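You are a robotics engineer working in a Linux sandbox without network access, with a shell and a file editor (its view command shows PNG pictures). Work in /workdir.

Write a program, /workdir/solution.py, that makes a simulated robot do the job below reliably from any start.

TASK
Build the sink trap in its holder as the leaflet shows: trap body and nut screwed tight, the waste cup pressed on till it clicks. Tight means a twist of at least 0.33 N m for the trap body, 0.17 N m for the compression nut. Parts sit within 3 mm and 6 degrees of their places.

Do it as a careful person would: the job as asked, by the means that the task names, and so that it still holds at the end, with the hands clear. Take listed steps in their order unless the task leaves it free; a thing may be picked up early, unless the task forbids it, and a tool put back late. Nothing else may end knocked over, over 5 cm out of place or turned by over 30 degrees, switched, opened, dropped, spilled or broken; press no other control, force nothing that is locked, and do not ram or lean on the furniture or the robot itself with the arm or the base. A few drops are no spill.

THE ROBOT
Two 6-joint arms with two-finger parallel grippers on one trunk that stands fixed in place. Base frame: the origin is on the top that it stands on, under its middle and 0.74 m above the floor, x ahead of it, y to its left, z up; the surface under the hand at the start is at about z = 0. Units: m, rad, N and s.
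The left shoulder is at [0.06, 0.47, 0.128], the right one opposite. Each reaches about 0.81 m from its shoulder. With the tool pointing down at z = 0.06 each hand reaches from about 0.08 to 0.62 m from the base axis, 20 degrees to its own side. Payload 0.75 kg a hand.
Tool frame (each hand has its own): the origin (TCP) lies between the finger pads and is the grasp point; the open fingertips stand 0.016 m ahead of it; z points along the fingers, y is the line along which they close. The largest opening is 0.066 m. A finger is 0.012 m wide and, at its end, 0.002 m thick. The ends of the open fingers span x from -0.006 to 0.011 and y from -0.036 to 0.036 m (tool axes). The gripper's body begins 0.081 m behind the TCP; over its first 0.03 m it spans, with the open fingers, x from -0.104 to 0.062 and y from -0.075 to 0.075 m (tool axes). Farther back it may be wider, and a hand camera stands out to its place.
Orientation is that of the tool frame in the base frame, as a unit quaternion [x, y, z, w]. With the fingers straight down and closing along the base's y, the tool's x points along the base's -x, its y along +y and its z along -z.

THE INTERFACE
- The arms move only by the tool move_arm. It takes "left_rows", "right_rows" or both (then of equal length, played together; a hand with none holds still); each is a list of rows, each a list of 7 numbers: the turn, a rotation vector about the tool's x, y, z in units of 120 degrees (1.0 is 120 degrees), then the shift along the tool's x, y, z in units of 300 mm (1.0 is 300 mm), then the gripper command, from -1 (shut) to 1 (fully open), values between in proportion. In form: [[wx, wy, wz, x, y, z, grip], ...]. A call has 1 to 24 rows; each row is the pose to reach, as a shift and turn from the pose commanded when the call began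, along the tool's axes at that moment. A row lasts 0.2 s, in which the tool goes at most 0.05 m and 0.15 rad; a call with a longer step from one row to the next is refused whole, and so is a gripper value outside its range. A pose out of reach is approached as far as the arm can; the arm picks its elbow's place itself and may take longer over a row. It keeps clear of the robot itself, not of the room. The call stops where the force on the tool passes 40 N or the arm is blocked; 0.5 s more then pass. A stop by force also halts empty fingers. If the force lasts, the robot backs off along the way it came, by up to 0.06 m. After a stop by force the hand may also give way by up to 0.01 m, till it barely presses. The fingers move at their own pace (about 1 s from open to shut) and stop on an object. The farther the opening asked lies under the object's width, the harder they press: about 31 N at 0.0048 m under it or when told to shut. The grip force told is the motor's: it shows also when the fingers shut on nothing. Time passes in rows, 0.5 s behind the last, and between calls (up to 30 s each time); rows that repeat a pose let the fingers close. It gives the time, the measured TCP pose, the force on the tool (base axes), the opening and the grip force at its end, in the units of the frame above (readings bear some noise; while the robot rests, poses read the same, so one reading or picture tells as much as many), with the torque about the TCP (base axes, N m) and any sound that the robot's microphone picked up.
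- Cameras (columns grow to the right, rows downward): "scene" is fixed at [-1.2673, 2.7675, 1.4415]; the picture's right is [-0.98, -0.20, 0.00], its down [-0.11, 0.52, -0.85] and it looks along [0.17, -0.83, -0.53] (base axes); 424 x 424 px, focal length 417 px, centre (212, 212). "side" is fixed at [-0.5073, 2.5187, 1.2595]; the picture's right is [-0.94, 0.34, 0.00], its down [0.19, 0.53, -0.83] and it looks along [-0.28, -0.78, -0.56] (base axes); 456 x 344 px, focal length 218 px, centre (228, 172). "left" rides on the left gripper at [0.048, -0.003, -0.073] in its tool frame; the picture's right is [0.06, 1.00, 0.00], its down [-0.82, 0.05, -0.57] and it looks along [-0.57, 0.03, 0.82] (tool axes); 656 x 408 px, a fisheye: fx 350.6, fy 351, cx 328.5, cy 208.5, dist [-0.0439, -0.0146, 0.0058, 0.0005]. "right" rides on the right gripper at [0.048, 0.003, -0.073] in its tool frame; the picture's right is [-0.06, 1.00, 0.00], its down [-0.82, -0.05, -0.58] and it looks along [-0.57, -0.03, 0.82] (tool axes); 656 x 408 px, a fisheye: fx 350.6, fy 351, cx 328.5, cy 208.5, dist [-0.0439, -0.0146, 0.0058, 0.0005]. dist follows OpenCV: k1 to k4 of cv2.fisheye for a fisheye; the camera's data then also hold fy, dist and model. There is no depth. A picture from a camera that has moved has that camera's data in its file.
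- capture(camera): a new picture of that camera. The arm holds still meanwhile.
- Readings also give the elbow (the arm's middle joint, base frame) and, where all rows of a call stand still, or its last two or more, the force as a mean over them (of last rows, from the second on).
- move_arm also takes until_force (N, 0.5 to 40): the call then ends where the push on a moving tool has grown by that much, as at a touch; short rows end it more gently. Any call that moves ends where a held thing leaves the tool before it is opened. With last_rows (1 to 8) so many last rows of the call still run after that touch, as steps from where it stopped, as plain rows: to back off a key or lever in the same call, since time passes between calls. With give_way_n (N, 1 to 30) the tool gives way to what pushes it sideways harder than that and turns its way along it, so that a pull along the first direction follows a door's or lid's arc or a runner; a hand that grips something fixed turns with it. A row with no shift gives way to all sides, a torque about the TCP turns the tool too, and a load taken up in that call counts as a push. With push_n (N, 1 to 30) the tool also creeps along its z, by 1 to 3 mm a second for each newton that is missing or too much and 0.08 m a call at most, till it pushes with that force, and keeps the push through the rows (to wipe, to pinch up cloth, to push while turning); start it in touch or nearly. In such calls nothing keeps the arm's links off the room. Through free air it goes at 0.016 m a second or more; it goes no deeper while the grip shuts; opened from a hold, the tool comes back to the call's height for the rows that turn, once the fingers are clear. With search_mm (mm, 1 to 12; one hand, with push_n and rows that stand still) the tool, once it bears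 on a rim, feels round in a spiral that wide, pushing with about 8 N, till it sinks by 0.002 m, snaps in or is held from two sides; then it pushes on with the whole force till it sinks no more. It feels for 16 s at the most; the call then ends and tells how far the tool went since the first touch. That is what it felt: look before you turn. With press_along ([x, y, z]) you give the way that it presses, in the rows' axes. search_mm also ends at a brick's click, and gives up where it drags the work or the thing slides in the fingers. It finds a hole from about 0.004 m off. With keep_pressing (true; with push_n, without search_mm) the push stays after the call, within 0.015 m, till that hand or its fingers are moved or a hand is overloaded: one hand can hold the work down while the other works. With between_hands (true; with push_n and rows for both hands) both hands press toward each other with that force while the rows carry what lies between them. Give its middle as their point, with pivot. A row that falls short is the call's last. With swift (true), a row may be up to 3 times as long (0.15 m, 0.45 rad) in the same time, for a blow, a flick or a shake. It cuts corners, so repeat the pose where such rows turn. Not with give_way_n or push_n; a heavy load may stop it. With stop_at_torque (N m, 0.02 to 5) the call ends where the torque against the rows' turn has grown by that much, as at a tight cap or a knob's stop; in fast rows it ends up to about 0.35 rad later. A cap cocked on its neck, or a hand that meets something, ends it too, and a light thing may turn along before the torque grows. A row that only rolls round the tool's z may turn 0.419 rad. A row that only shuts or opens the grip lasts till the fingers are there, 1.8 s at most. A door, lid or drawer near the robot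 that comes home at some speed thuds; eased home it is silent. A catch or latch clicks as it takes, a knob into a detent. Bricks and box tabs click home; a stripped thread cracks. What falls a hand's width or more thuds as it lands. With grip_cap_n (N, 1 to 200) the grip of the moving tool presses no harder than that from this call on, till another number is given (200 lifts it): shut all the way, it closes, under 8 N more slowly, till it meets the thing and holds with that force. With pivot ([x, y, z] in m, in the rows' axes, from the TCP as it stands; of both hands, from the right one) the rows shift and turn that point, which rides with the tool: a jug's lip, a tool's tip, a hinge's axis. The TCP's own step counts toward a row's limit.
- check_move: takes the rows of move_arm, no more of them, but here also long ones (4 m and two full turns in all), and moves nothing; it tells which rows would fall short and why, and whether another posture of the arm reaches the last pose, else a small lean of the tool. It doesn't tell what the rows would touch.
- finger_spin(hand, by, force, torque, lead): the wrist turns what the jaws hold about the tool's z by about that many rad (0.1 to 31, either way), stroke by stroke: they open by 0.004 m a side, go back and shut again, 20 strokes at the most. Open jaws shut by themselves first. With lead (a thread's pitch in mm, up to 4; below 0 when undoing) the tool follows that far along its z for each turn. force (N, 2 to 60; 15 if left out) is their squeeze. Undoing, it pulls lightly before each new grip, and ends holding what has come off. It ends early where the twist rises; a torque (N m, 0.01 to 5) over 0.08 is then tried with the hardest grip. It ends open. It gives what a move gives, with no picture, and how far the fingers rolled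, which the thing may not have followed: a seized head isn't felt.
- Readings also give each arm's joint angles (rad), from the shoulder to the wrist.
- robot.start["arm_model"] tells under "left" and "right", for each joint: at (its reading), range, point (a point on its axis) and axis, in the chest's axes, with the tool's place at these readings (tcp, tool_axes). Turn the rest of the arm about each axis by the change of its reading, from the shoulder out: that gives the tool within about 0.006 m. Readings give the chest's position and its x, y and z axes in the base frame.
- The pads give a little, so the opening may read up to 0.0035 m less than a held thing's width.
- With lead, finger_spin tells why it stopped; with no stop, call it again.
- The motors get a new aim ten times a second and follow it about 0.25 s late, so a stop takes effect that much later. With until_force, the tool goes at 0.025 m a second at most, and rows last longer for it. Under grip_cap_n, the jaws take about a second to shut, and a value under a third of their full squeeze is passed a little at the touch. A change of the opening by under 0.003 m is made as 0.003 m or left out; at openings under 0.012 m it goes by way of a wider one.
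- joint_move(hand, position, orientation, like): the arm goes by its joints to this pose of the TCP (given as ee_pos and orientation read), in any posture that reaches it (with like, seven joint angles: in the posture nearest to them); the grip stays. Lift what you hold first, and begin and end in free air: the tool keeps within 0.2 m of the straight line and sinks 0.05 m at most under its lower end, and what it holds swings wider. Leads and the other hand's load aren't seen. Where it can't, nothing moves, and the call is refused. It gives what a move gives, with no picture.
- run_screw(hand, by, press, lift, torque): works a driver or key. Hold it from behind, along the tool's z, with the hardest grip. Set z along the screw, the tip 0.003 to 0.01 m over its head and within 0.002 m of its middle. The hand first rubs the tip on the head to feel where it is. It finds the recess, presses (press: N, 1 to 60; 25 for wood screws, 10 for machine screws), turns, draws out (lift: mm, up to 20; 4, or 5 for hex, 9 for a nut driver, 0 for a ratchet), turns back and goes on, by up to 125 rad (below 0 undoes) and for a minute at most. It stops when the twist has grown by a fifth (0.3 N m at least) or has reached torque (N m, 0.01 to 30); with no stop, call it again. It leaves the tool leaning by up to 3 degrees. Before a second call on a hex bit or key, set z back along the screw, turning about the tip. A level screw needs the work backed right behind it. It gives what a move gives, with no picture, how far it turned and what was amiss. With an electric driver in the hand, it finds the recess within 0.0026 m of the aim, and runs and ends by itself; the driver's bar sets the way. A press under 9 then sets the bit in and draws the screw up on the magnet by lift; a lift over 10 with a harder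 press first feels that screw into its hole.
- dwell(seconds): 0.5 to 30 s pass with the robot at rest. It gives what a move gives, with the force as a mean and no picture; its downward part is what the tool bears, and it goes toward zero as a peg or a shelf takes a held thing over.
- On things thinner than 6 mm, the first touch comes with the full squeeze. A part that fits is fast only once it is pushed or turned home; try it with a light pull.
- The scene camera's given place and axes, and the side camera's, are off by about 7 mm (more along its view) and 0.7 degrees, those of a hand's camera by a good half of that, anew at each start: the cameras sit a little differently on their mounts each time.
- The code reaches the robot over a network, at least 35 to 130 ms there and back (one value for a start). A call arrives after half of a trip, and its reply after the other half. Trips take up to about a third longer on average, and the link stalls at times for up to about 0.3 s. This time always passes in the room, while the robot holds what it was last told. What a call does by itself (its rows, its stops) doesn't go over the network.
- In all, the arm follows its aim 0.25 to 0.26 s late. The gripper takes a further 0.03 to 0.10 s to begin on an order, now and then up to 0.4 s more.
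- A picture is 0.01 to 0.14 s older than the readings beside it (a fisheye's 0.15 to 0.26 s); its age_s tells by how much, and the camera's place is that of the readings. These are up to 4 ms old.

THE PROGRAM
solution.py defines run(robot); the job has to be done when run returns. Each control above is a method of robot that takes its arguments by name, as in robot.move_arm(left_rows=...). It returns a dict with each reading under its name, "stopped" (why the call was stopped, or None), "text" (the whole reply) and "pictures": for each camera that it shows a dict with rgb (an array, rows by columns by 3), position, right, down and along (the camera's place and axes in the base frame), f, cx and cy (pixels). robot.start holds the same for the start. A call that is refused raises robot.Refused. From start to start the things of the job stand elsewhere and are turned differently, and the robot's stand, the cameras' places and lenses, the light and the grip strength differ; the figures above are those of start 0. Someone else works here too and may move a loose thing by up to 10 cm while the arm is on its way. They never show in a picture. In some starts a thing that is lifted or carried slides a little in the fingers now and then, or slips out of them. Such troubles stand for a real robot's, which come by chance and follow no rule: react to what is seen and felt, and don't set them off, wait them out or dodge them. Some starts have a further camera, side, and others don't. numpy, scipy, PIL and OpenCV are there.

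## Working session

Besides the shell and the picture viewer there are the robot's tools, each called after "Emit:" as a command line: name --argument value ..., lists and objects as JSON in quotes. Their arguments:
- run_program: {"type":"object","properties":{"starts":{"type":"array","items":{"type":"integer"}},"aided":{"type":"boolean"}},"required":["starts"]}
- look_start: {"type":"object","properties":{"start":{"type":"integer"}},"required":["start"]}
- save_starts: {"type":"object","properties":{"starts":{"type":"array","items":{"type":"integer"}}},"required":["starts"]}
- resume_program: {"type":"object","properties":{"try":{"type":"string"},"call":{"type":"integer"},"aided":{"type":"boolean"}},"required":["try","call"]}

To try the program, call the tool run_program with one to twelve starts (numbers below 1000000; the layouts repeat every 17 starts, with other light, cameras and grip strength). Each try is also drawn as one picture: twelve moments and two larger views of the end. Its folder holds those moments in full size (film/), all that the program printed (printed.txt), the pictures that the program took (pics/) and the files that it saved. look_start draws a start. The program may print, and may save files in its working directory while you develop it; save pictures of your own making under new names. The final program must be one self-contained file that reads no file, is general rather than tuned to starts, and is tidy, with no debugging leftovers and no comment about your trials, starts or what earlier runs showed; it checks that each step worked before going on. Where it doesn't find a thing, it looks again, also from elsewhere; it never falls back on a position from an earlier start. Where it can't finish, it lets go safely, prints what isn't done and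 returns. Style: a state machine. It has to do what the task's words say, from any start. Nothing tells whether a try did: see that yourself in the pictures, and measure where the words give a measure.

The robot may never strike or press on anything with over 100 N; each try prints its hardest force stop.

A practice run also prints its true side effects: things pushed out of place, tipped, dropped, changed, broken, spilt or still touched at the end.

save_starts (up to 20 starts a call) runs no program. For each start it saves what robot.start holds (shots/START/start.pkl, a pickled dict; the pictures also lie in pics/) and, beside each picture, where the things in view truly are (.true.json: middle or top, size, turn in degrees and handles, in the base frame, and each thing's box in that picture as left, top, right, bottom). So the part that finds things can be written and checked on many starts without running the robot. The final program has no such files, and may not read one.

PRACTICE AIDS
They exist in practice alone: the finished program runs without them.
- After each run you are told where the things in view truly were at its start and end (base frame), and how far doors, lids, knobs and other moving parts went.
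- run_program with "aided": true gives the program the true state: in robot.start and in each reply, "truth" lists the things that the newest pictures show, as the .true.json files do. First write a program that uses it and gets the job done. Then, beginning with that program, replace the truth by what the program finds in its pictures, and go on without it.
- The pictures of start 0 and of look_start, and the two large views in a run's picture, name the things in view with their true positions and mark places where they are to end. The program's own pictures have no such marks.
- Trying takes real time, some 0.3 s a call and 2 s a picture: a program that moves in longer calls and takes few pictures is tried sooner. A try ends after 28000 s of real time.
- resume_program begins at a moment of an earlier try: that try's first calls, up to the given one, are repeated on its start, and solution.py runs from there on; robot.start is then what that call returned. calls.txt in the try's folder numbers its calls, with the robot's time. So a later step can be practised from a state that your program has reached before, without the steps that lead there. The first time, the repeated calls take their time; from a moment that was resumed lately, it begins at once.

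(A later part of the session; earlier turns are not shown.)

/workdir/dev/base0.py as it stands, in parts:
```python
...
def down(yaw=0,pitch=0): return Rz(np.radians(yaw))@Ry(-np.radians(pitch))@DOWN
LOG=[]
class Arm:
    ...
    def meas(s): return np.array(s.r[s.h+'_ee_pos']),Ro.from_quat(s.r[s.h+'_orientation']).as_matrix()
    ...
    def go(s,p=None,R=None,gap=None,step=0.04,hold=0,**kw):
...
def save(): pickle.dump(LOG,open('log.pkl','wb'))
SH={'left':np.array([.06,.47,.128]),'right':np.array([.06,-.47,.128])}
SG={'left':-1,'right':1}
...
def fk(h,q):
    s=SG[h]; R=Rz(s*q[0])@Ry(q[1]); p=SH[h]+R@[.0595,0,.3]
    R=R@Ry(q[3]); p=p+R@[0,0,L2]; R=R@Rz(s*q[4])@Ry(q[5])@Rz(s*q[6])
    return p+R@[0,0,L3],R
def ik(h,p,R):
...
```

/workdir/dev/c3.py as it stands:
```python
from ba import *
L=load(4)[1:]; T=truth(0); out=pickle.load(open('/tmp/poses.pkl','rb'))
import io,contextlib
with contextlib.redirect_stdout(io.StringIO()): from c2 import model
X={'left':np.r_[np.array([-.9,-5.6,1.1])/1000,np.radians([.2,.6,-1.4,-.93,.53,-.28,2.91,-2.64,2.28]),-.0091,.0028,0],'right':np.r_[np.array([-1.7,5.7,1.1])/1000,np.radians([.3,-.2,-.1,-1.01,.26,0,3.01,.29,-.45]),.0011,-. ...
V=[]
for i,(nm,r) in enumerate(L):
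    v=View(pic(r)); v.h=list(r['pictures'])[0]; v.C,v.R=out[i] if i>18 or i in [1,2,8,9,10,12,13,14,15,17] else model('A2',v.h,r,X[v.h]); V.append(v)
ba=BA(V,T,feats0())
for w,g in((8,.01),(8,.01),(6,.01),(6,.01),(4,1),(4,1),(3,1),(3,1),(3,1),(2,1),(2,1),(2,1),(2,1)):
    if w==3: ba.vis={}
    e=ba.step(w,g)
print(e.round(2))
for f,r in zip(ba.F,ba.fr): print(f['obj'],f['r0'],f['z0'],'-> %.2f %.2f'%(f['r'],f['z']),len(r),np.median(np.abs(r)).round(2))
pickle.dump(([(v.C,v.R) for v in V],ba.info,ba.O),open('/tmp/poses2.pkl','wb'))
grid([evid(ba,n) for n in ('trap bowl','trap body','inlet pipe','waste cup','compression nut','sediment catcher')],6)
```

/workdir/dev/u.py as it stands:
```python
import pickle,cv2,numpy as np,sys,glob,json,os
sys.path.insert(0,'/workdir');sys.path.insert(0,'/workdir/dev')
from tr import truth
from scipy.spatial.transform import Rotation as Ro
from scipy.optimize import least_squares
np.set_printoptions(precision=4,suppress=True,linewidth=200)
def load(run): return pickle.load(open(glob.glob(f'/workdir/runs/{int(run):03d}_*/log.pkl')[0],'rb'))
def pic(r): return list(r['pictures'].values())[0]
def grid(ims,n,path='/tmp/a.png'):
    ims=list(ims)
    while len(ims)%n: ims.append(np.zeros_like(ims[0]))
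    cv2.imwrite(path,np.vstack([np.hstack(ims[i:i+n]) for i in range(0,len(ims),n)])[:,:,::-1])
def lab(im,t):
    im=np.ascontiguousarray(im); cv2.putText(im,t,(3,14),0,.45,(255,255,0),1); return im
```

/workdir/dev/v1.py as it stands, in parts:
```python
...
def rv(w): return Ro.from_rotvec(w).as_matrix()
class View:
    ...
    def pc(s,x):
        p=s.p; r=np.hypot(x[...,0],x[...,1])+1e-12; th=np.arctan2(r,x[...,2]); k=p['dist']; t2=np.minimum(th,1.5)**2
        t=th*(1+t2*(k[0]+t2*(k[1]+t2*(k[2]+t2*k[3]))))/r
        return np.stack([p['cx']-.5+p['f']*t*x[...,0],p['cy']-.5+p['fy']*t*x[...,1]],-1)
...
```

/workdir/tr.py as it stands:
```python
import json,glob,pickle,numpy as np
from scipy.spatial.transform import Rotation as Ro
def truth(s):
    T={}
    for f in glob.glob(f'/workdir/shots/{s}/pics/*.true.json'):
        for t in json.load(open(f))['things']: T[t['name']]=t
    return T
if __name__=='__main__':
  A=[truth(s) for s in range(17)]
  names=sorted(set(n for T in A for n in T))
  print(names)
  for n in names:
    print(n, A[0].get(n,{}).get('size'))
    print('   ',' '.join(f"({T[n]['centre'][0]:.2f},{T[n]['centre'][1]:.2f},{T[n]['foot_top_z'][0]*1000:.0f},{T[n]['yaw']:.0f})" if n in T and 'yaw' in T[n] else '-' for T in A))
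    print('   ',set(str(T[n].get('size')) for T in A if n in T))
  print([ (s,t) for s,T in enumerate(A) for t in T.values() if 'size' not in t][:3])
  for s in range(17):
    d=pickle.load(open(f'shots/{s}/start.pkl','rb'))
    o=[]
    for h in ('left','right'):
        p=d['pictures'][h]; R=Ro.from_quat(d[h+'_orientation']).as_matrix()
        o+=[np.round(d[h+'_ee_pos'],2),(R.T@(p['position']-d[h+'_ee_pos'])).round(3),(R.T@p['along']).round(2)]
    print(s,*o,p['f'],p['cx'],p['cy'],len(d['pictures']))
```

View /tmp/a.png

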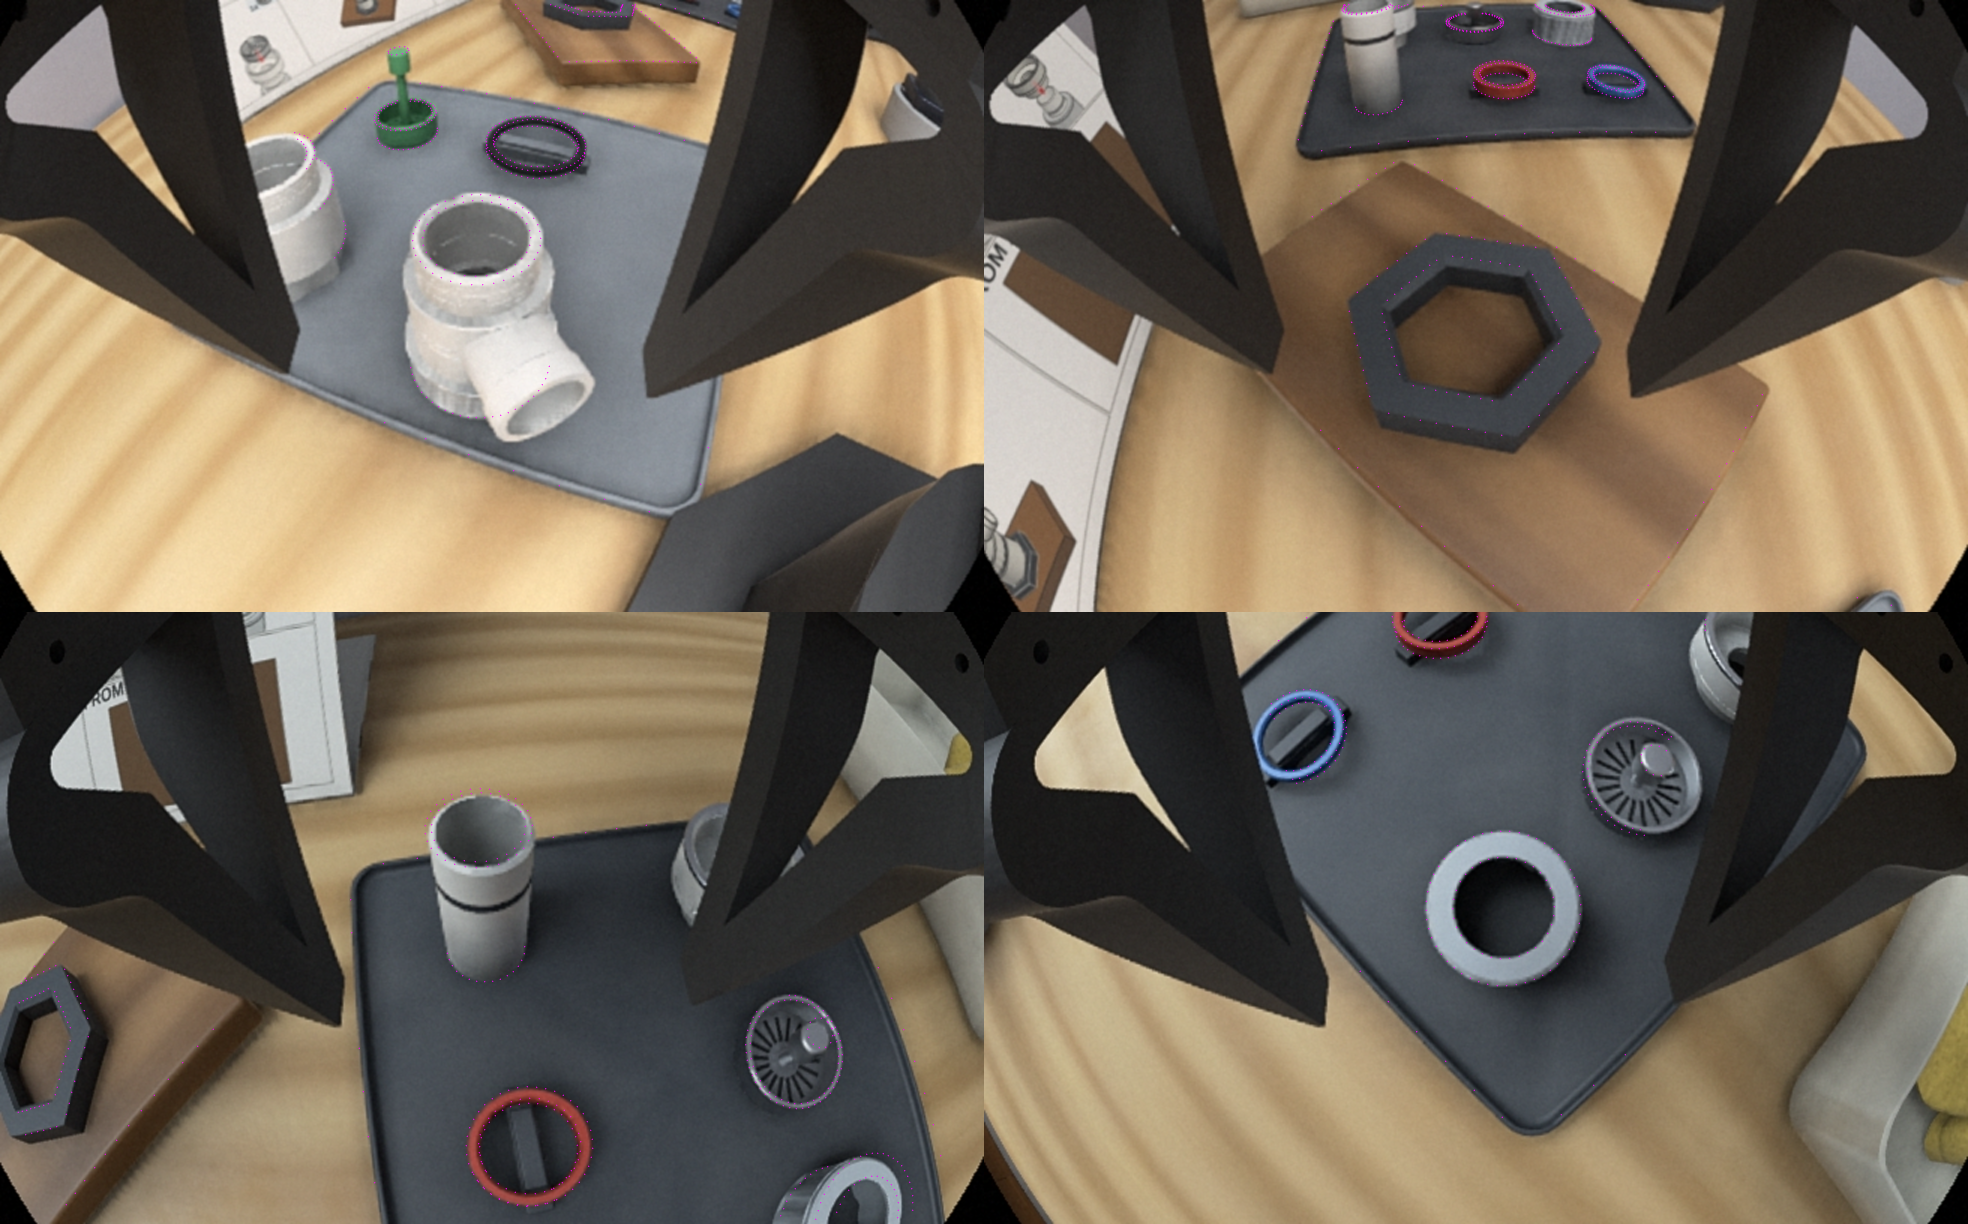

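```bash
cd /workdir/dev; sed -i '1a from c1 import match' ba.py; rm /tmp/a.png; time python3 c3.py
```

```text
[0.25 0.25 0.25 0.25 0.25 0.25 0.25 0.25 0.25 0.25 0.25 0.25 0.25 0.25 0.25 0.25 0.25 0.25 0.25 0.25 0.25 0.25 0.25 0.25 0.25 0.25 0.25 0.25 0.25 0.25 0.25 0.25 0.25 0.25 0.25 0.25 0.25 0.25 0.25
 0.25 0.25 0.25 0.25]
trap bowl 29 15 -> 28.99 16.07 228 0.25
trap bowl 29 45 -> 29.05 45.43 394 0.25
trap bowl 24 62 -> 23.97 61.02 442 0.25
trap bowl 20.5 62 -> 20.40 60.86 378 0.25
sediment catcher 19.5 0 -> 19.03 0.61 208 0.25
sediment catcher 19.5 14 -> 18.93 14.01 369 0.5
sediment catcher 17 14 -> 17.13 15.63 349 0.25
sediment catcher 6 59 -> 6.28 58.29 118 0.25
bowl seal 24.5 0 -> 24.41 0.84 327 0.25
bowl seal 28.5 0 -> 28.51 0.30 269 0.0
bowl seal 28.5 5 -> 28.53 4.32 630 0.25
bowl seal 24.5 5 -> 24.21 3.61 538 0.5
trap body 29 0 -> 29.07 0.15 180 0.5
trap body 20 68 -> 20.59 67.40 290 0.25
trap body 16.8 68 -> 16.44 66.87 266 0.25
inlet pipe 16 0 -> 15.83 0.77 226 0.25
inlet pipe 16 73 -> 15.28 73.26 384 0.5
inlet pipe 14 73 -> 13.65 72.84 367 0.25
pipe seal 16.5 0 -> 17.25 0.13 272 0.25
pipe seal 20.5 0 -> 20.11 -0.11 327 0.25
pipe seal 20.5 8 -> 20.24 7.64 707 0.25
pipe seal 16.5 8 -> 16.78 7.13 568 0.25
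thrust ring 16.8 0 -> 17.20 0.09 265 0.5
thrust ring 20.5 0 -> 20.03 -0.14 267 0.25
thrust ring 20.5 5 -> 20.20 4.68 635 0.25
thrust ring 16.8 5 -> 16.94 4.47 512 0.25
compression nut 26 0 -> 26.20 0.17 285 0.25
compression nut 26 28 -> 25.40 26.50 673 0.25
compression nut 17 28 -> 16.64 27.33 465 0.0
strainer basket 24 12 -> 23.93 15.19 756 0.25
strainer basket 22 12 -> 22.00 15.09 656 0.25
strainer basket 6 31 -> 6.44 29.96 173 0.5
waste cup 29.5 39 -> 29.41 38.50 831 0.25
waste cup 25 39 -> 24.70 37.13 651 0.5
trap holder 39 39 -> 38.22 39.00 465 0.25
trap holder 28 39 -> 26.94 39.21 415 0.25
trap holder 0 25 -> -0.50 23.83 179 0.25
grey parts tray 0 6 -> -1.23 7.54 375 0.5
black parts tray 0 6 -> 0.07 7.36 590 0.25
real	0m19.944s
user	0m24.764s
sys	0m0.398s
```

View /tmp/a.png

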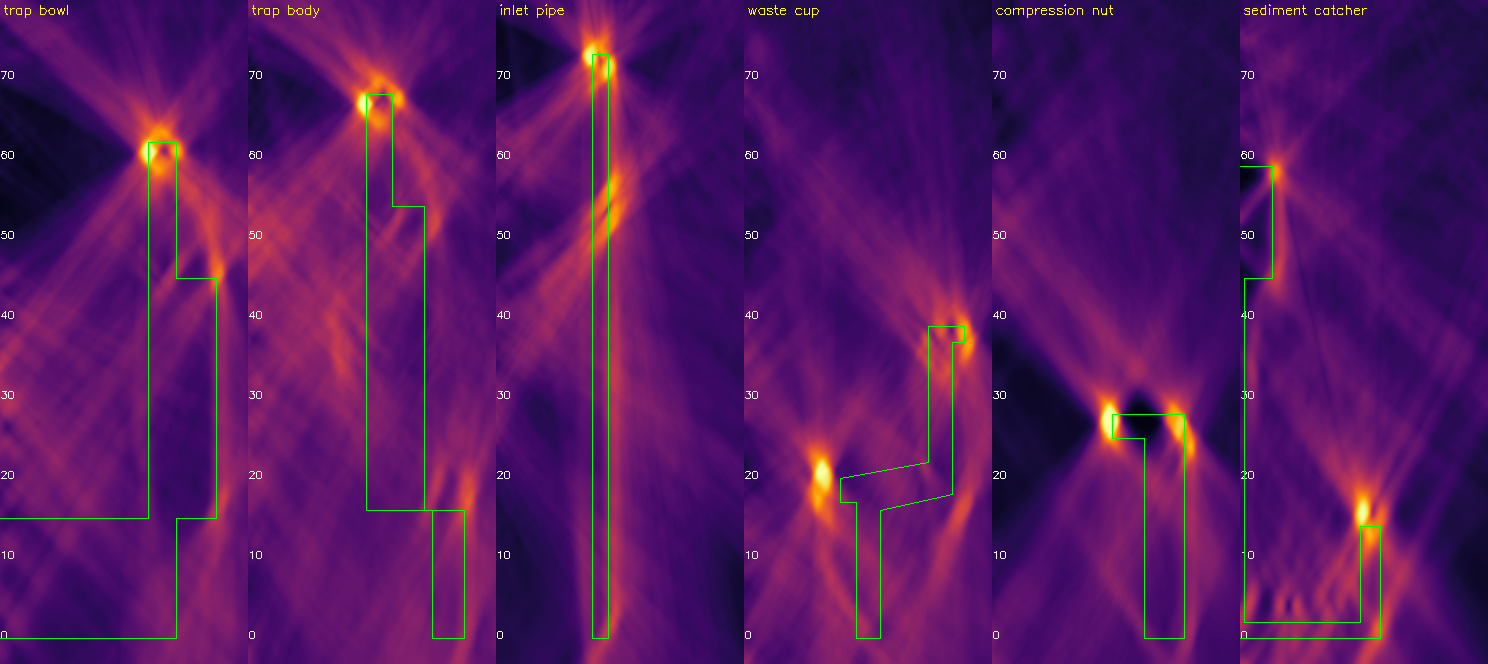

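```bash
cd /workdir/dev; cat > c4.py <<'E'
from ba import *
L=load(4)[1:]; out,info,O=pickle.load(open('/tmp/poses2.pkl','rb'))
J6=[0,1,3,4,5,6]
def chain(h,q):
    s=SG[h];P=[];A=[];R=np.eye(3);p=SH[h].copy()
    for j,ax,off in zip(J6,([0,0,s],[0,1,0],[0,1,0],[0,0,s],[0,1,0],[0,0,s]),([0,0,0],[.0595,0,.3],[0,0,.2],[0,0,.1],[0,0,.1],[0,0,.0998])):
        P.append(p);A.append(R@ax);R=R@rv(np.array(ax)*q[j]);p=p+R@off
    return np.array(P),np.array(A),p,R
def grav(h,q):
    P,A,p,R=chain(h,q); M=[(1,.8,(P[1]+P[2])/2),(2,.35,(P[2]+P[3])/2),(3,.4,(P[3]+P[4])/2),(5,.9,p+R@[0,0,-.115])]
    return np.array([sum(np.cross(c-P[j],[0,0,-9.8*m])@A[j] for k,m,c in M if k>=j) for j in range(6)])
def model(h,r,x,cam):
    p=np.array(r[h+'_ee_pos']);R=Ro.from_quat(r[h+'_orientation']).as_matrix(); q=np.array(r[h+'_joint angles']); pc=pic(r)
    v=np.c_[pc['right'],pc['down'],pc['along']]; R=v@cam[1].T; p=pc['position']-R@cam[0]
    P,A,p0,R0=chain(h,q); g=grav(h,q)
    tau=np.cross(A,p-P)@r[h+'_wrist_force']+A@r[h+'_wrist_torque']
    q1=q.copy(); q1[J6]+=x['q']+x['g']*g+x['b']*np.tanh(g/.05)+x['f']*tau+x['s']*q[J6]
    p1,R1=fk(h,q1); p=p+p1-p0+x['t']; R=rv(x['w'])@R1@R0.T@R
    return p+R@(cam[0]+x['ct']),R@rv(x['cw'])@cam[1]
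SZ=dict(ct=3,cw=3,q=6,g=6,b=6,f=6,s=6,t=3,w=3)
if __name__=='__main__':
 for h,idx in (('left',range(19)),('right',range(19,43))):
  cs=[]
  for i in idx:
    r=L[i][1];R=Ro.from_quat(r[h+'_orientation']).as_matrix();pc=pic(r); cs.append(np.r_[R.T@(pc['position']-r[h+'_ee_pos']),Ro.from_matrix(R.T@np.c_[pc['right'],pc['down'],pc['along']]).as_rotvec()])
  c=np.median(cs,0); cam=(c[:3],rv(c[3:])); print(h,c,np.std(cs,0))
  for keys in ('ct cw q','ct cw t w','ct cw q t','ct cw q t w','ct cw q g','ct cw q g t','ct cw q g t w','ct cw q g t f','ct cw q g t s','ct cw q g t b f s w'):
    keys=keys.split()
    def un(z):
        x={k:np.zeros(n) for k,n in SZ.items()};i=0
        for k in keys: x[k]=z[i:i+SZ[k]];i+=SZ[k]
        return x
    def err(z):
        x=un(z);o=[]
        for i in idx:
            C,R=model(h,L[i][1],x,cam); o.append(np.r_[C-out[i][0],Ro.from_matrix(R@out[i][1].T).as_rotvec()])
        return np.array(o)
    W=[np.linalg.cholesky(np.linalg.inv(np.linalg.inv(info[i])*4+np.diag([.0003**2]*3+[.001**2]*3))).T for i in idx]
    f=least_squares(lambda z:np.r_[np.einsum('nij,nj->ni',W,err(z)).ravel(),z*20],np.zeros(sum(SZ[k] for k in keys)),x_scale=.01,loss='soft_l1')
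    e=err(f.x)*([1000]*3+[57.3]*3)
    print('  %.0f'%f.cost,np.sqrt((e**2).mean(0)).round(2),' '.join(k+str((v*(1000 if 't' in k else 57.3)).round(1)) for k,v in un(f.x).items() if k in keys))
E
python3 c4.py
```

```text
left [ 0.0481 -0.0034 -0.073  -0.4906 -0.4635  1.4606] [0.0004 0.0003 0.0002 0.0014 0.001  0.0009]
  229 [1.68 2.39 3.25 0.24 0.23 0.09] ct[ 0.5 -6.3  3.6] cw[ 0.3  0.2 -2.7] q[-0.2 -1.3  1.7  2.7 -3.3  1.6]
  458 [1.55 1.82 2.93 0.45 1.13 0.36] ct[-2.7 -7.5  6.6] cw[ 0.   0.5 -3.7] t[-3.6 -5.6  2.5] w[-3.8 -1.4  2. ]
  20 [0.44 0.29 0.36 0.11 0.2  0.07] ct[-1.1 -6.2  5.3] cw[ 0.2  0.3 -2.4] q[-0.8  0.  -0.5  2.8 -2.5  1.4] t[-10.8   3.2  -1.8]
  17 [0.41 0.32 0.32 0.1  0.18 0.06] ct[-0.9 -5.9  5.3] cw[ 0.2  0.3 -2.2] q[-0.9 -0.  -0.4  2.9 -2.7  1.5] t[-10.8   3.2  -1.6] w[ 0.2  0.1 -0. ]
  156 [1.73 1.92 1.36 0.24 0.44 0.12] ct[ 1.  -6.3  4.5] cw[ 0.4  0.2 -3. ] q[-0.3 -2.   5.   2.8 -2.8  1.4] g[-0.   0.2 -1.  41.2  1.4  0. ]
  19 [0.44 0.28 0.34 0.11 0.19 0.07] ct[-1.  -6.   5.6] cw[ 0.2  0.3 -2.2] q[-0.8  0.1 -0.3  2.8 -2.5  1.6] g[ 0.  -0.  -0.1  0.8  0.2 -0. ] t[-10.8   3.2  -1.3]
  17 [0.41 0.31 0.32 0.11 0.17 0.06] ct[-0.9 -5.8  5.5] cw[ 0.2  0.3 -2.1] q[-0.9  0.1 -0.4  2.9 -2.7  1.6] g[-0.  -0.  -0.  -0.2  0.1  0. ] t[-10.9   3.3  -1.1] w[ 0.2  0.1 -0. ]
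  18 [0.44 0.3  0.36 0.1  0.18 0.07] ct[-1.  -5.9  5.6] cw[ 0.1  0.3 -2.2] q[-0.8  0.1 -0.1  2.8 -2.5  1.6] g[-0.  -0.  -0.1  0.5  0.3  0. ] f[-0.   0.  -0.   0.1  0.   0.4] t[-10.9   3.2  -1.2]
  18 [0.44 0.27 0.32 0.11 0.19 0.07] ct[-1.  -6.   6.3] cw[ 0.2  0.3 -2.2] q[-0.9  0.8 -0.6  2.8 -2.8  1.6] g[-0.  -0.2  0.   0.6  0.4  0. ] s[ 0.1  1.   0.  -0.8  0.1 -0. ] t[-10.5   3.1   0.1]
  15 [0.45 0.3  0.32 0.09 0.16 0.06] ct[-0.9 -5.8  6.3] cw[ 0.2  0.3 -2.1] q[-0.8  0.2 -0.4  2.9 -2.6  1.6] g[-0.  -0.   0.  -0.   0.3  0. ] b[-0.  -0.  -0.4 -0.2 -0.1 -0. ] f[ 0.   0.  -0.   0.2  0.1  0.3] s[-0.   0.2  0.1  0.3 -0.1 -0. ] t[-11.1   3.7  -0.4] w[ 0.3  0.1 -0. ]
right [ 0.0478  0.0026 -0.0726 -0.4675 -0.4993  1.5758] [0.0003 0.0002 0.0001 0.001  0.0013 0.0008]
  51 [0.65 0.5  0.7  0.17 0.18 0.09] ct[-1.9  4.8  2.5] cw[ 0.2 -0.2 -0.3] q[-1.3 -0.3 -0.1  3.   0.7 -0.5]
  182 [0.83 1.06 0.91 0.41 0.34 0.21] ct[-1.7  5.5  2.2] cw[ 0.7 -0.1 -0.6] t[-2.1 -0.2  2.2] w[ 2.   2.6 -2.1]
  35 [0.49 0.36 0.55 0.13 0.14 0.06] ct[-2.2  5.3  2.2] cw[ 0.2 -0.2 -0.3] q[-1.  -0.1 -0.5  3.   0.9 -0.3] t[ 0.4 -2.3 -1.2]
  18 [0.37 0.3  0.56 0.08 0.11 0.04] ct[-2.2  5.5  2.3] cw[ 0.4 -0.2 -0.2] q[-1.  -0.1 -0.3  2.7  0.7 -0.1] t[ 0.1 -1.7 -0.1] w[0.4 0.4 0.1]
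  46 [0.68 0.47 0.57 0.16 0.18 0.09] ct[-2.   4.8  2.4] cw[ 0.2 -0.2 -0.5] q[-1.3 -0.4  0.2  3.   0.7 -0.3] g[ 0.   0.  -0.1  0.8  0.   0. ]
  34 [0.46 0.35 0.57 0.12 0.14 0.06] ct[-2.1  5.2  1.5] cw[ 0.2 -0.2 -0.4] q[-1.  -0.4 -0.1  3.   1.2 -0.2] g[ 0.   0.  -0.1  0.2  0.  -0. ] t[ 0.6 -2.  -3.4]
  17 [0.34 0.3  0.56 0.08 0.1  0.04] ct[-2.2  5.5  1.9] cw[ 0.4 -0.2 -0.2] q[-1.  -0.1 -0.4  2.7  0.7 -0.1] g[ 0.   0.   0.  -1.1 -0.2  0. ] t[ 0.1 -1.6 -0.5] w[0.4 0.4 0.1]
  32 [0.44 0.36 0.56 0.13 0.14 0.06] ct[-2.1  5.1  1.8] cw[ 0.2 -0.2 -0.4] q[-1.1 -0.5  0.2  3.1  1.2 -0.2] g[-0.   0.  -0.2  0.7  0.1  0. ] f[ 0.1  0.1 -0.  -0.3  0.  -0.9] t[ 0.6 -1.8 -3.2]
  32 [0.42 0.34 0.57 0.12 0.14 0.06] ct[-2.   5.2  0.7] cw[ 0.2 -0.2 -0.4] q[-1.   0.2 -0.2  3.   1.7 -0.2] g[-0.  -0.1  0.  -0.2 -0.9 -0. ] s[-0.   0.4 -0.2 -0.3 -0.5  0. ] t[ 0.6 -2.1 -3.8]
  14 [0.28 0.26 0.52 0.08 0.09 0.04] ct[-2.1  5.5  1.6] cw[ 0.4 -0.2 -0.2] q[-1.   0.5 -0.1  2.7  0.5 -0. ] g[ 0.  -0.2  0.1 -0.2 -0.2  0. ] b[-0.   0.5 -0.1 -0.  -0.1  0. ] f[ 0.   0.  -0.  -0.1  0.1  0.2] s[ 0.   1.  -0.2  0.2 -0.2  0. ] t[ 0.3 -1.4  1.1] w[0.3 0.4 0.2]
```

```bash
cd /workdir; cat dev/base0.py > solution.py; cat >> solution.py <<'E'
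def run(robot):
    t0=time.time()
    A={h:Arm(robot,h) for h in SH}
    A['right'].go([0.3,-0.3,0.22],down())
    a=A['left']; h='left'
    def rec(tag,r): LOG.append((tag,a.p.copy(),a.R.copy(),{k:v for k,v in r.items() if k not in('truth','pictures')}))
    rec('start',robot.start)
    for P in ([.346,.06,.12],[.3,.3,.12]):
        rec('go',a.go(P,down(-50)))
        for s in (.5,1,2,4): rec('dwell',robot.dwell(seconds=s))
        q0=ik(h,a.p,a.R)
        for amp in list(np.arange(0,.031,.003))+list(np.arange(.03,-.031,-.003))+list(np.arange(-.03,.0,.003)):
            q=q0+amp*np.array([1,1,0,-1,1,1,1]); rec('step',a.go(*fk(h,q)))
        for amp in (.03,-.03,.03,-.03):
            q=q0+amp*np.array([1,1,0,1,1,1,1]); rec('big',a.go(*fk(h,q),step=.003))
    print(time.time()-t0)
    save()
E
```

```text
(no output)
```

Emit:
run_program --starts '[0]'

```text
start 0: the program ran to its end; ended at 124 s after 103 calls; force stops 0; side effects: none; picture: runs/005_start0/film.png
truly, at the start (base frame, m): trap holder middle [0.346, 0.06, 0.02], turned 132.0 degrees; trap bowl middle [0.364, 0.4, 0.035], turned -81.0 degrees; sediment catcher middle [0.382, 0.281, 0.034], turned -81.0 degrees; bowl seal middle [0.298, 0.268, 0.015], turned -81.0 degrees; inlet pipe middle [0.385, -0.15, 0.041], turned -90.0 degrees; pipe seal middle [0.3, -0.15, 0.016], turned -90.0 degrees; thrust ring middle [0.22, -0.15, 0.015], turned -90.0 degrees; strainer basket middle [0.307, -0.26, 0.02], turned -90.0 degrees; trap body middle [0.249, 0.405, 0.038], turned 146.0 degrees; compression nut middle [0.23, -0.26, 0.018], turned -90.0 degrees; waste cup middle [0.385, -0.26, 0.024], turned -90.0 degrees; grey parts tray middle [0.299, 0.329, 0.008], turned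 -81.0 degrees; black parts tray middle [0.305, -0.215, 0.008], turned -90.0 degrees; sink trap leaflet middle [0.598, 0.107, 0.133], turned -94.0 degrees
truly, at the end (base frame, m): trap holder middle [0.346, 0.06, 0.02], turned 132.0 degrees; trap bowl middle [0.364, 0.4, 0.035], turned -81.0 degrees; sediment catcher middle [0.382, 0.281, 0.034], turned -81.0 degrees; bowl seal middle [0.298, 0.268, 0.015], turned -81.0 degrees; inlet pipe middle [0.385, -0.15, 0.041], turned -90.0 degrees; pipe seal middle [0.3, -0.15, 0.016], turned -90.0 degrees; thrust ring middle [0.22, -0.15, 0.015], turned -90.0 degrees; strainer basket middle [0.307, -0.26, 0.02], turned -90.0 degrees; trap body middle [0.249, 0.405, 0.038], turned 146.0 degrees; compression nut middle [0.23, -0.26, 0.018], turned -90.0 degrees; waste cup middle [0.385, -0.26, 0.024], turned -90.0 degrees; grey parts tray middle [0.299, 0.329, 0.008], turned -81.0 degrees; black parts tray middle [0.305, -0.215, 0.008], turned -90.0 degrees; yellow t-shirt middle [0.398, -0.525, 0.036], its own corners (two of the hem, then the upper outer ends) [[0.363, -0.469, 0.006], [0.377, -0.509, 0.006], [0.348, -0.604, 0.009], [0.491, -0.488, 0.005]], the middle of its top edge [0.444, -0.605, 0.013], 25% lying open; washing basket middle [0.41, -0.518, 0.038], turned -180.0 degrees; sink trap leaflet middle [0.598, 0.107, 0.133], turned -94.0 degrees
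86.43100643157959
```

```bash
cd /workdir/dev; cat > f1.py <<'E'
from u import *
from base0 import *
L=load(5)
for i,(tag,p,R,r) in enumerate(L):
    if tag=='step' and i%2: continue
    qc=ik('left',p,R); q=np.array(r['left_joint angles'])
    print(tag,((qc-q)*1000)[[0,1,3,4,5,6]].round(0),((r['left_ee_pos']-p)*1000).round(1),r['left_wrist_force'],r['left_wrist_torque'])
E
python3 f1.py
```

```text
start [ 0. -1.  4. -0. -2.  1.] [0. 0. 0.] [-0.1, -0.1, -0.6] [0.03, -0.01, -0.02]
go [ -0.   7. -10.   3.  -5.  -5.] [-1.4  3.   0.7] [-5.9, 8.8, -1.8] [0.12, 0.1, 0.03]
dwell [-0.  7. -8.  3. -4.  0.] [-1.1  2.4  0.7] [-5.5, 8.4, -1.8] [0.2, 0.07, -0.02]
dwell [-0.  5. -6.  3. -4.  0.] [-0.9  2.2  0.8] [-5.3, 7.5, -0.4] [0.14, 0.05, 0.03]
dwell [-0.  5. -6.  2. -4.  0.] [-0.7  1.8  0.7] [-3.5, 6.2, -0.8] [0.15, 0.07, 0.01]
dwell [-0.  3. -5.  2. -2.  0.] [-0.4  1.4  0.7] [-3.4, 4.8, 0.4] [0.16, 0.02, 0.02]
step [-0.  3. -3.  2. -2.  0.] [-0.3  1.4  0.7] [-3.8, 5.2, 0.5] [0.07, 0.02, 0.04]
step [ 5.  6. -9.  4.  4.  2.] [1.6 2.7 0.7] [-6.0, 8.6, -2.8] [-0.09, -0.16, -0.03]
step [ 4.  3. -3.  9. -4.  0.] [2.  2.7 1. ] [-2.8, 3.8, -0.4] [0.05, -0.01, 0.01]
step [ 1.  6. -3.  9. -1. -1.] [1.4 2.2 1.5] [-5.2, 9.3, -1.9] [0.02, -0.09, -0.04]
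step [ 2.  5. -4.  8. -1.  1.] [1.5 2.1 0.9] [-6.4, 10.6, -2.6] [-0.11, -0.16, 0.0]
step [ 2.  4. -3.  7.  0.  0.] [1.8 1.8 1.4] [-6.2, 9.4, -3.1] [-0.07, -0.15, -0.04]
step [-1.  1.  2.  4. -5. -3.] [-0.   0.6  0.8] [-6.2, 7.8, -1.8] [-0.12, -0.12, 0.0]
step [ -3.  -5.   9.   5. -12.  -3.] [-0.3 -0.2  0.3] [-0.7, 0.8, 0.5] [0.11, 0.12, 0.01]
step [ -2. -11.  15.   1. -11.  -1.] [-0.3 -1.6 -1.7] [1.7, -2.5, 0.6] [-0.01, -0.02, -0.01]
step [ -3. -17.  11.  -1.  -5.  -1.] [-0.6 -1.6 -5.7] [2.1, -4.2, -0.1] [-0.01, 0.04, 0.02]
step [ -2. -23.  17.  -2. -11.  -2.] [-0.6 -1.9 -6.7] [2.5, -5.4, -1.0] [-0.04, 0.02, 0.05]
step [ -3. -24.   9.  -0.  -7.  -5.] [-1.1 -1.5 -9.3] [8.3, -11.9, 0.5] [0.12, 0.12, 0.03]
step [ -3. -27.  15.   3. -13.  -7.] [-0.4 -1.3 -9.7] [7.6, -11.2, 0.4] [0.09, 0.18, 0.06]
step [ -4. -24.   7.   2.  -5.  -6.] [-0.8 -1.7 -9.6] [6.4, -9.6, -0.7] [0.03, 0.06, 0.0]
step [ -5. -26.  13.   5. -11.  -5.] [-0.8 -1.6 -9.4] [8.7, -11.3, 0.8] [0.13, 0.17, 0.05]
step [ -2. -31.  19.  -1. -15.  -4.] [-0.7 -1.9 -9.9] [5.5, -7.3, -1.0] [-0.1, 0.0, 0.06]
step [ -3. -23.  10.  -0.  -4.  -6.] [-0.6 -2.1 -9. ] [7.9, -11.7, 1.0] [0.12, 0.15, 0.02]
step [  3. -17.   4.   4.  -7.   0.] [ 1.4  1.8 -7.7] [-0.3, 0.4, -3.2] [-0.11, -0.14, 0.0]
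step [  2. -11.  -2.  10.  -2.  -1.] [ 1.6  1.9 -5.8] [-2.8, 4.4, -3.2] [-0.1, -0.2, -0.02]
step [ 2. -3. -3. 11. -3.  2.] [ 1.6  2.9 -3.1] [-3.6, 6.4, -2.5] [-0.1, -0.12, -0.04]
step [ 1.  3. -4. 10. -1.  1.] [ 1.3  2.  -0.5] [-4.6, 6.8, -1.8] [-0.11, -0.18, -0.02]
big [ 2.  4. 13. 11. -5. -1.] [ 4.4 -0.2  5.7] [1.0, -2.2, 2.3] [-0.11, -0.18, -0.03]
big [ -2. -25.   2.   0.  -7.   0.] [ -1.7  -0.3 -13. ] [0.3, -0.3, -4.1] [-0.1, 0.03, 0.03]
big [ 2.  4. 13. 11. -7. -3.] [3.7 0.3 5.7] [-1.9, 1.8, 0.4] [-0.11, -0.16, -0.02]
big [ -5. -28.  -0.   3. -13.   0.] [ -2.6   0.8 -15.1] [0.1, -3.0, -3.1] [0.19, 0.15, 0.02]
go [ -5. -13.   8.   3.  -1.  -6.] [ 1.4 -2.3 -1.3] [5.3, -4.3, -0.1] [0.11, 0.09, -0.03]
dwell [-5. -9.  5.  3. -1. -5.] [ 0.9 -1.7 -1.2] [5.5, -5.0, 0.3] [0.11, 0.11, 0.02]
dwell [-5. -9.  5.  2. -1. -5.] [ 0.7 -1.6 -1.3] [6.4, -4.9, 0.0] [0.13, 0.07, 0.0]
dwell [-5. -8.  3.  2. -1. -5.] [ 0.5 -1.4 -1.3] [3.9, -3.4, -0.1] [0.08, 0.05, 0.0]
dwell [-5. -6.  1.  2.  0. -5.] [-0.  -1.1 -1.4] [4.6, -3.0, 0.0] [0.06, 0.0, -0.04]
step [-2. -3. -2.  1.  3.  2.] [ 0.2 -0.1 -1.3] [2.4, -1.5, -1.2] [-0.03, -0.13, 0.0]
step [ 4.  3. -8. -3.  2.  8.] [-0.4  1.6 -0.8] [-1.1, 2.2, -1.8] [-0.07, -0.2, 0.01]
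step [ 4.  7. -5.  1. -2.  9.] [-1.   2.2  0.5] [-5.2, 4.1, -2.4] [-0.1, -0.19, -0.01]
step [ 0.  8. -9.  4.  2.  6.] [-1.4  2.1 -0.1] [-4.9, 3.9, -1.6] [0.03, -0.06, -0.01]
step [  1.  11. -13.   3.   6.   1.] [-1.3  1.9 -0.3] [-4.9, 3.7, -1.9] [-0.03, -0.2, -0.04]
step [ 4.  7. -6.  2.  1.  4.] [-0.4  1.9  0.3] [-4.2, 3.1, -2.9] [-0.02, -0.2, 0.01]
step [-2.  1.  0. -4. -2. -0.] [-1.3 -1.3  0.4] [1.8, -0.1, 0.0] [0.05, 0.19, -0.04]
step [-5. -5.  6. -3. -4. -4.] [-0.4 -2.5  0.2] [3.2, -3.8, 0.1] [-0.03, 0.06, 0.03]
step [ -2. -10.   9.  -9.  -7.  -1.] [-0.2 -3.  -0.5] [6.2, -4.7, 0.0] [0.05, 0.11, 0.0]
step [ -1. -10.   6.  -8.  -1.  -2.] [ 0.4 -2.6 -1.2] [4.5, -4.3, -2.1] [-0.03, -0.01, 0.07]
step [ 0. -9.  8. -7. -5.  4.] [ 0.6 -1.8  0.1] [6.4, -3.9, -0.6] [0.01, 0.14, 0.02]
step [ -1. -10.   9.  -8.  -7.  -0.] [ 0.2 -2.5 -0.8] [6.2, -4.4, 0.8] [0.1, 0.18, 0.01]
step [-2. -7.  6. -9. -5.  6.] [ 0.1 -2.3  0.1] [6.0, -4.7, 0.7] [0.04, 0.14, 0.04]
step [ -4. -12.  11.  -2.  -7.  -0.] [ 1.  -2.4 -0.3] [3.8, -4.0, -0.8] [0.01, 0.12, 0.05]
step [  0. -14.  11.  -8.  -8.   4.] [ 1.2 -2.4 -0.3] [6.6, -4.7, 0.1] [0.02, 0.06, 0.02]
step [-2. -8.  5. -9. -3. -2.] [-0.3 -2.1 -1.2] [5.8, -4.5, 0.4] [0.05, 0.2, 0.04]
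step [ 3. -5.  0. -4.  0.  3.] [ 0.2 -0.3 -1.3] [4.4, -3.2, -0.1] [0.01, 0.09, 0.05]
step [ 2.  1. -4.  2. -1.  1.] [-0.8  1.5 -0.7] [-0.4, 0.6, -2.5] [-0.13, -0.16, -0.03]
step [  1.   7. -10.   4.   5.   1.] [-1.   2.  -0.4] [-1.9, 2.0, -1.3] [0.07, 0.0, -0.01]
step [  1.  11. -12.   1.   5.   2.] [-1.4  1.8  0.3] [-4.5, 3.7, -3.1] [-0.16, -0.13, 0.0]
step [ 2.  9. -8.  4.  1.  5.] [-0.8  2.2  0.7] [-4.4, 4.1, -2.3] [-0.09, -0.19, -0.04]
big [0. 7. 7. 2. 2. 3.] [ 3.  -1.5  4. ] [1.1, 0.1, 2.7] [-0.09, -0.19, -0.05]
big [ -7. -10.  -6.  -2.  -3.  -2.] [-3.4 -1.2 -4.7] [1.7, -1.1, -3.7] [0.05, 0.2, 0.04]
big [ 0.  7.  5.  2. -3.  3.] [ 1.8 -0.7  3.8] [-0.5, 0.5, 0.5] [-0.08, -0.21, -0.01]
big [-4. -8. -8. -4. -5. -5.] [-3.4  0.4 -4.8] [0.3, -1.6, -3.5] [0.08, 0.18, 0.06]
```

```bash
cd /workdir/dev; python3 -c "import matplotlib; print(matplotlib.__version__)"; cat > f2.py <<'E'
from u import *
from base0 import *
L=load(5)
S=[l for l in L if l[0]=='step']
ims=[]
for part in (S[:len(S)//2],S[len(S)//2:]):
  qc=np.array([ik('left',p,R) for t,p,R,r in part]); q=np.array([r['left_joint angles'] for t,p,R,r in part])
  q2=np.array([ik('left',np.array(r['left_ee_pos']),Ro.from_quat(r['left_orientation']).as_matrix()) for t,p,R,r in part])
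  for j in (0,1,3,4,5,6):
    im=np.full((220,220,3),255,np.uint8)
    for y,c in((qc,(0,0,0)),(q,(255,0,0)),(q2,(0,0,255))):
        cv2.polylines(im,[np.c_[np.arange(len(y))*5+5,110-(y[:,j]-qc[0,j])*2700].astype(np.int32)],False,c)
    ims.append(im)
grid(ims,6)
E
python3 f2.py
```

```text
Traceback (most recent call last):
  File "<string>", line 1, in <module>
    import matplotlib; print(matplotlib.__version__)
    ^^^^^^^^^^^^^^^^^
ModuleNotFoundError: No module named 'matplotlib'
```

View /tmp/a.png

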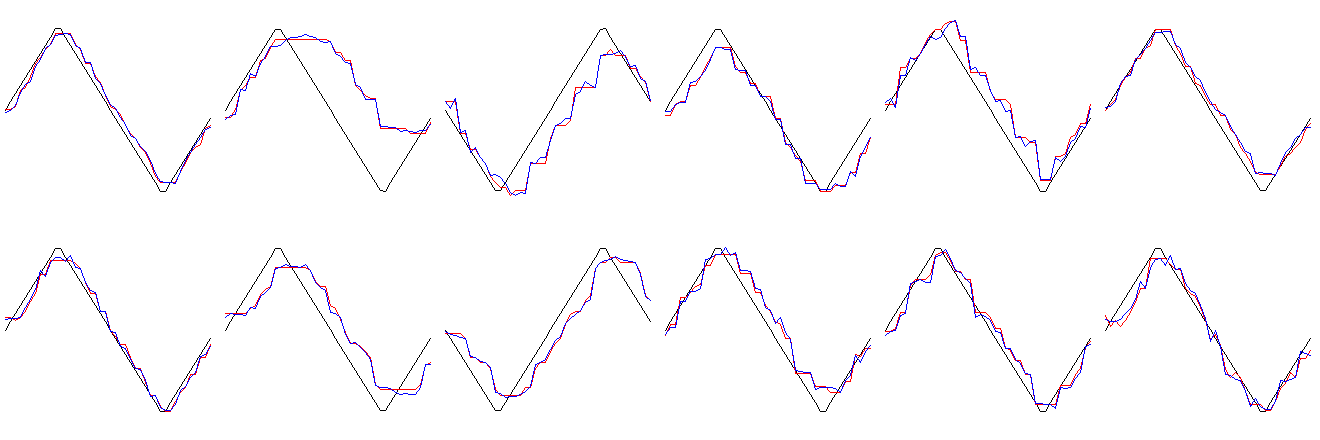

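```bash
cd /workdir; cat dev/base0.py > solution.py; cat >> solution.py <<'E'
def run(robot):
    t0=time.time()
    A={h:Arm(robot,h) for h in SH}
    A['right'].go([0.3,-0.3,0.22],down())
    a=A['left']; h='left'
    def play(poses):
        rows=[list(Ro.from_matrix(a.R.T@R).as_rotvec()/np.radians(120))+list(a.R.T@(p-a.p)/.3)+[1] for p,R in poses]
        a.r=robot.move_arm(left_rows=rows); a.p,a.R=poses[-1]
    def err(P,R): return '%s %s'%(((a.meas()[0]-P)*1000).round(1),Ro.from_matrix(a.meas()[1]@R.T).as_rotvec(degrees=True).round(1))
    rng=np.random.default_rng(0); R=down(-50)
    np.set_printoptions(suppress=True)
    a.go([.346,.06,.12],R)
    for mode in (1,2,1,2,1,2):
        P=np.array([.346,.06,.12])+rng.normal(0,.008,3); a.go(P,R); print('plain',err(P,R))
        q=ik(h,P,R); amp=np.array([8,28,0,20,12,12,8])*1e-3
        play([fk(h,q+amp*(1-k/23)*(-1)**(k//mode)) for k in range(24)]); print('  dither',mode,err(P,R),a.r['left_wrist_force'])
    for t in range(3):
        P=np.array([.346,.06,.12])+rng.normal(0,.008,3); a.go(P,R); print('plain',err(P,R))
        for i in range(7):
            play([(a.p+(P-a.meas()[0])*.8,a.R)]); print('  it',err(P,R))
    for t in range(2):
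      for i in range(10):
        P=P-[0,0,.003]; play([(a.p-[0,0,.003],a.R)]); print('  dn',err(P,R),a.r['left_wrist_force'])
      for i in range(3):
        P=P+[0,0,.01]; play([(a.p+[0,0,.01],a.R)]); print('  up',err(P,R),a.r['left_wrist_force'])
    print(time.time()-t0)
E
```

```text
(no output)
```

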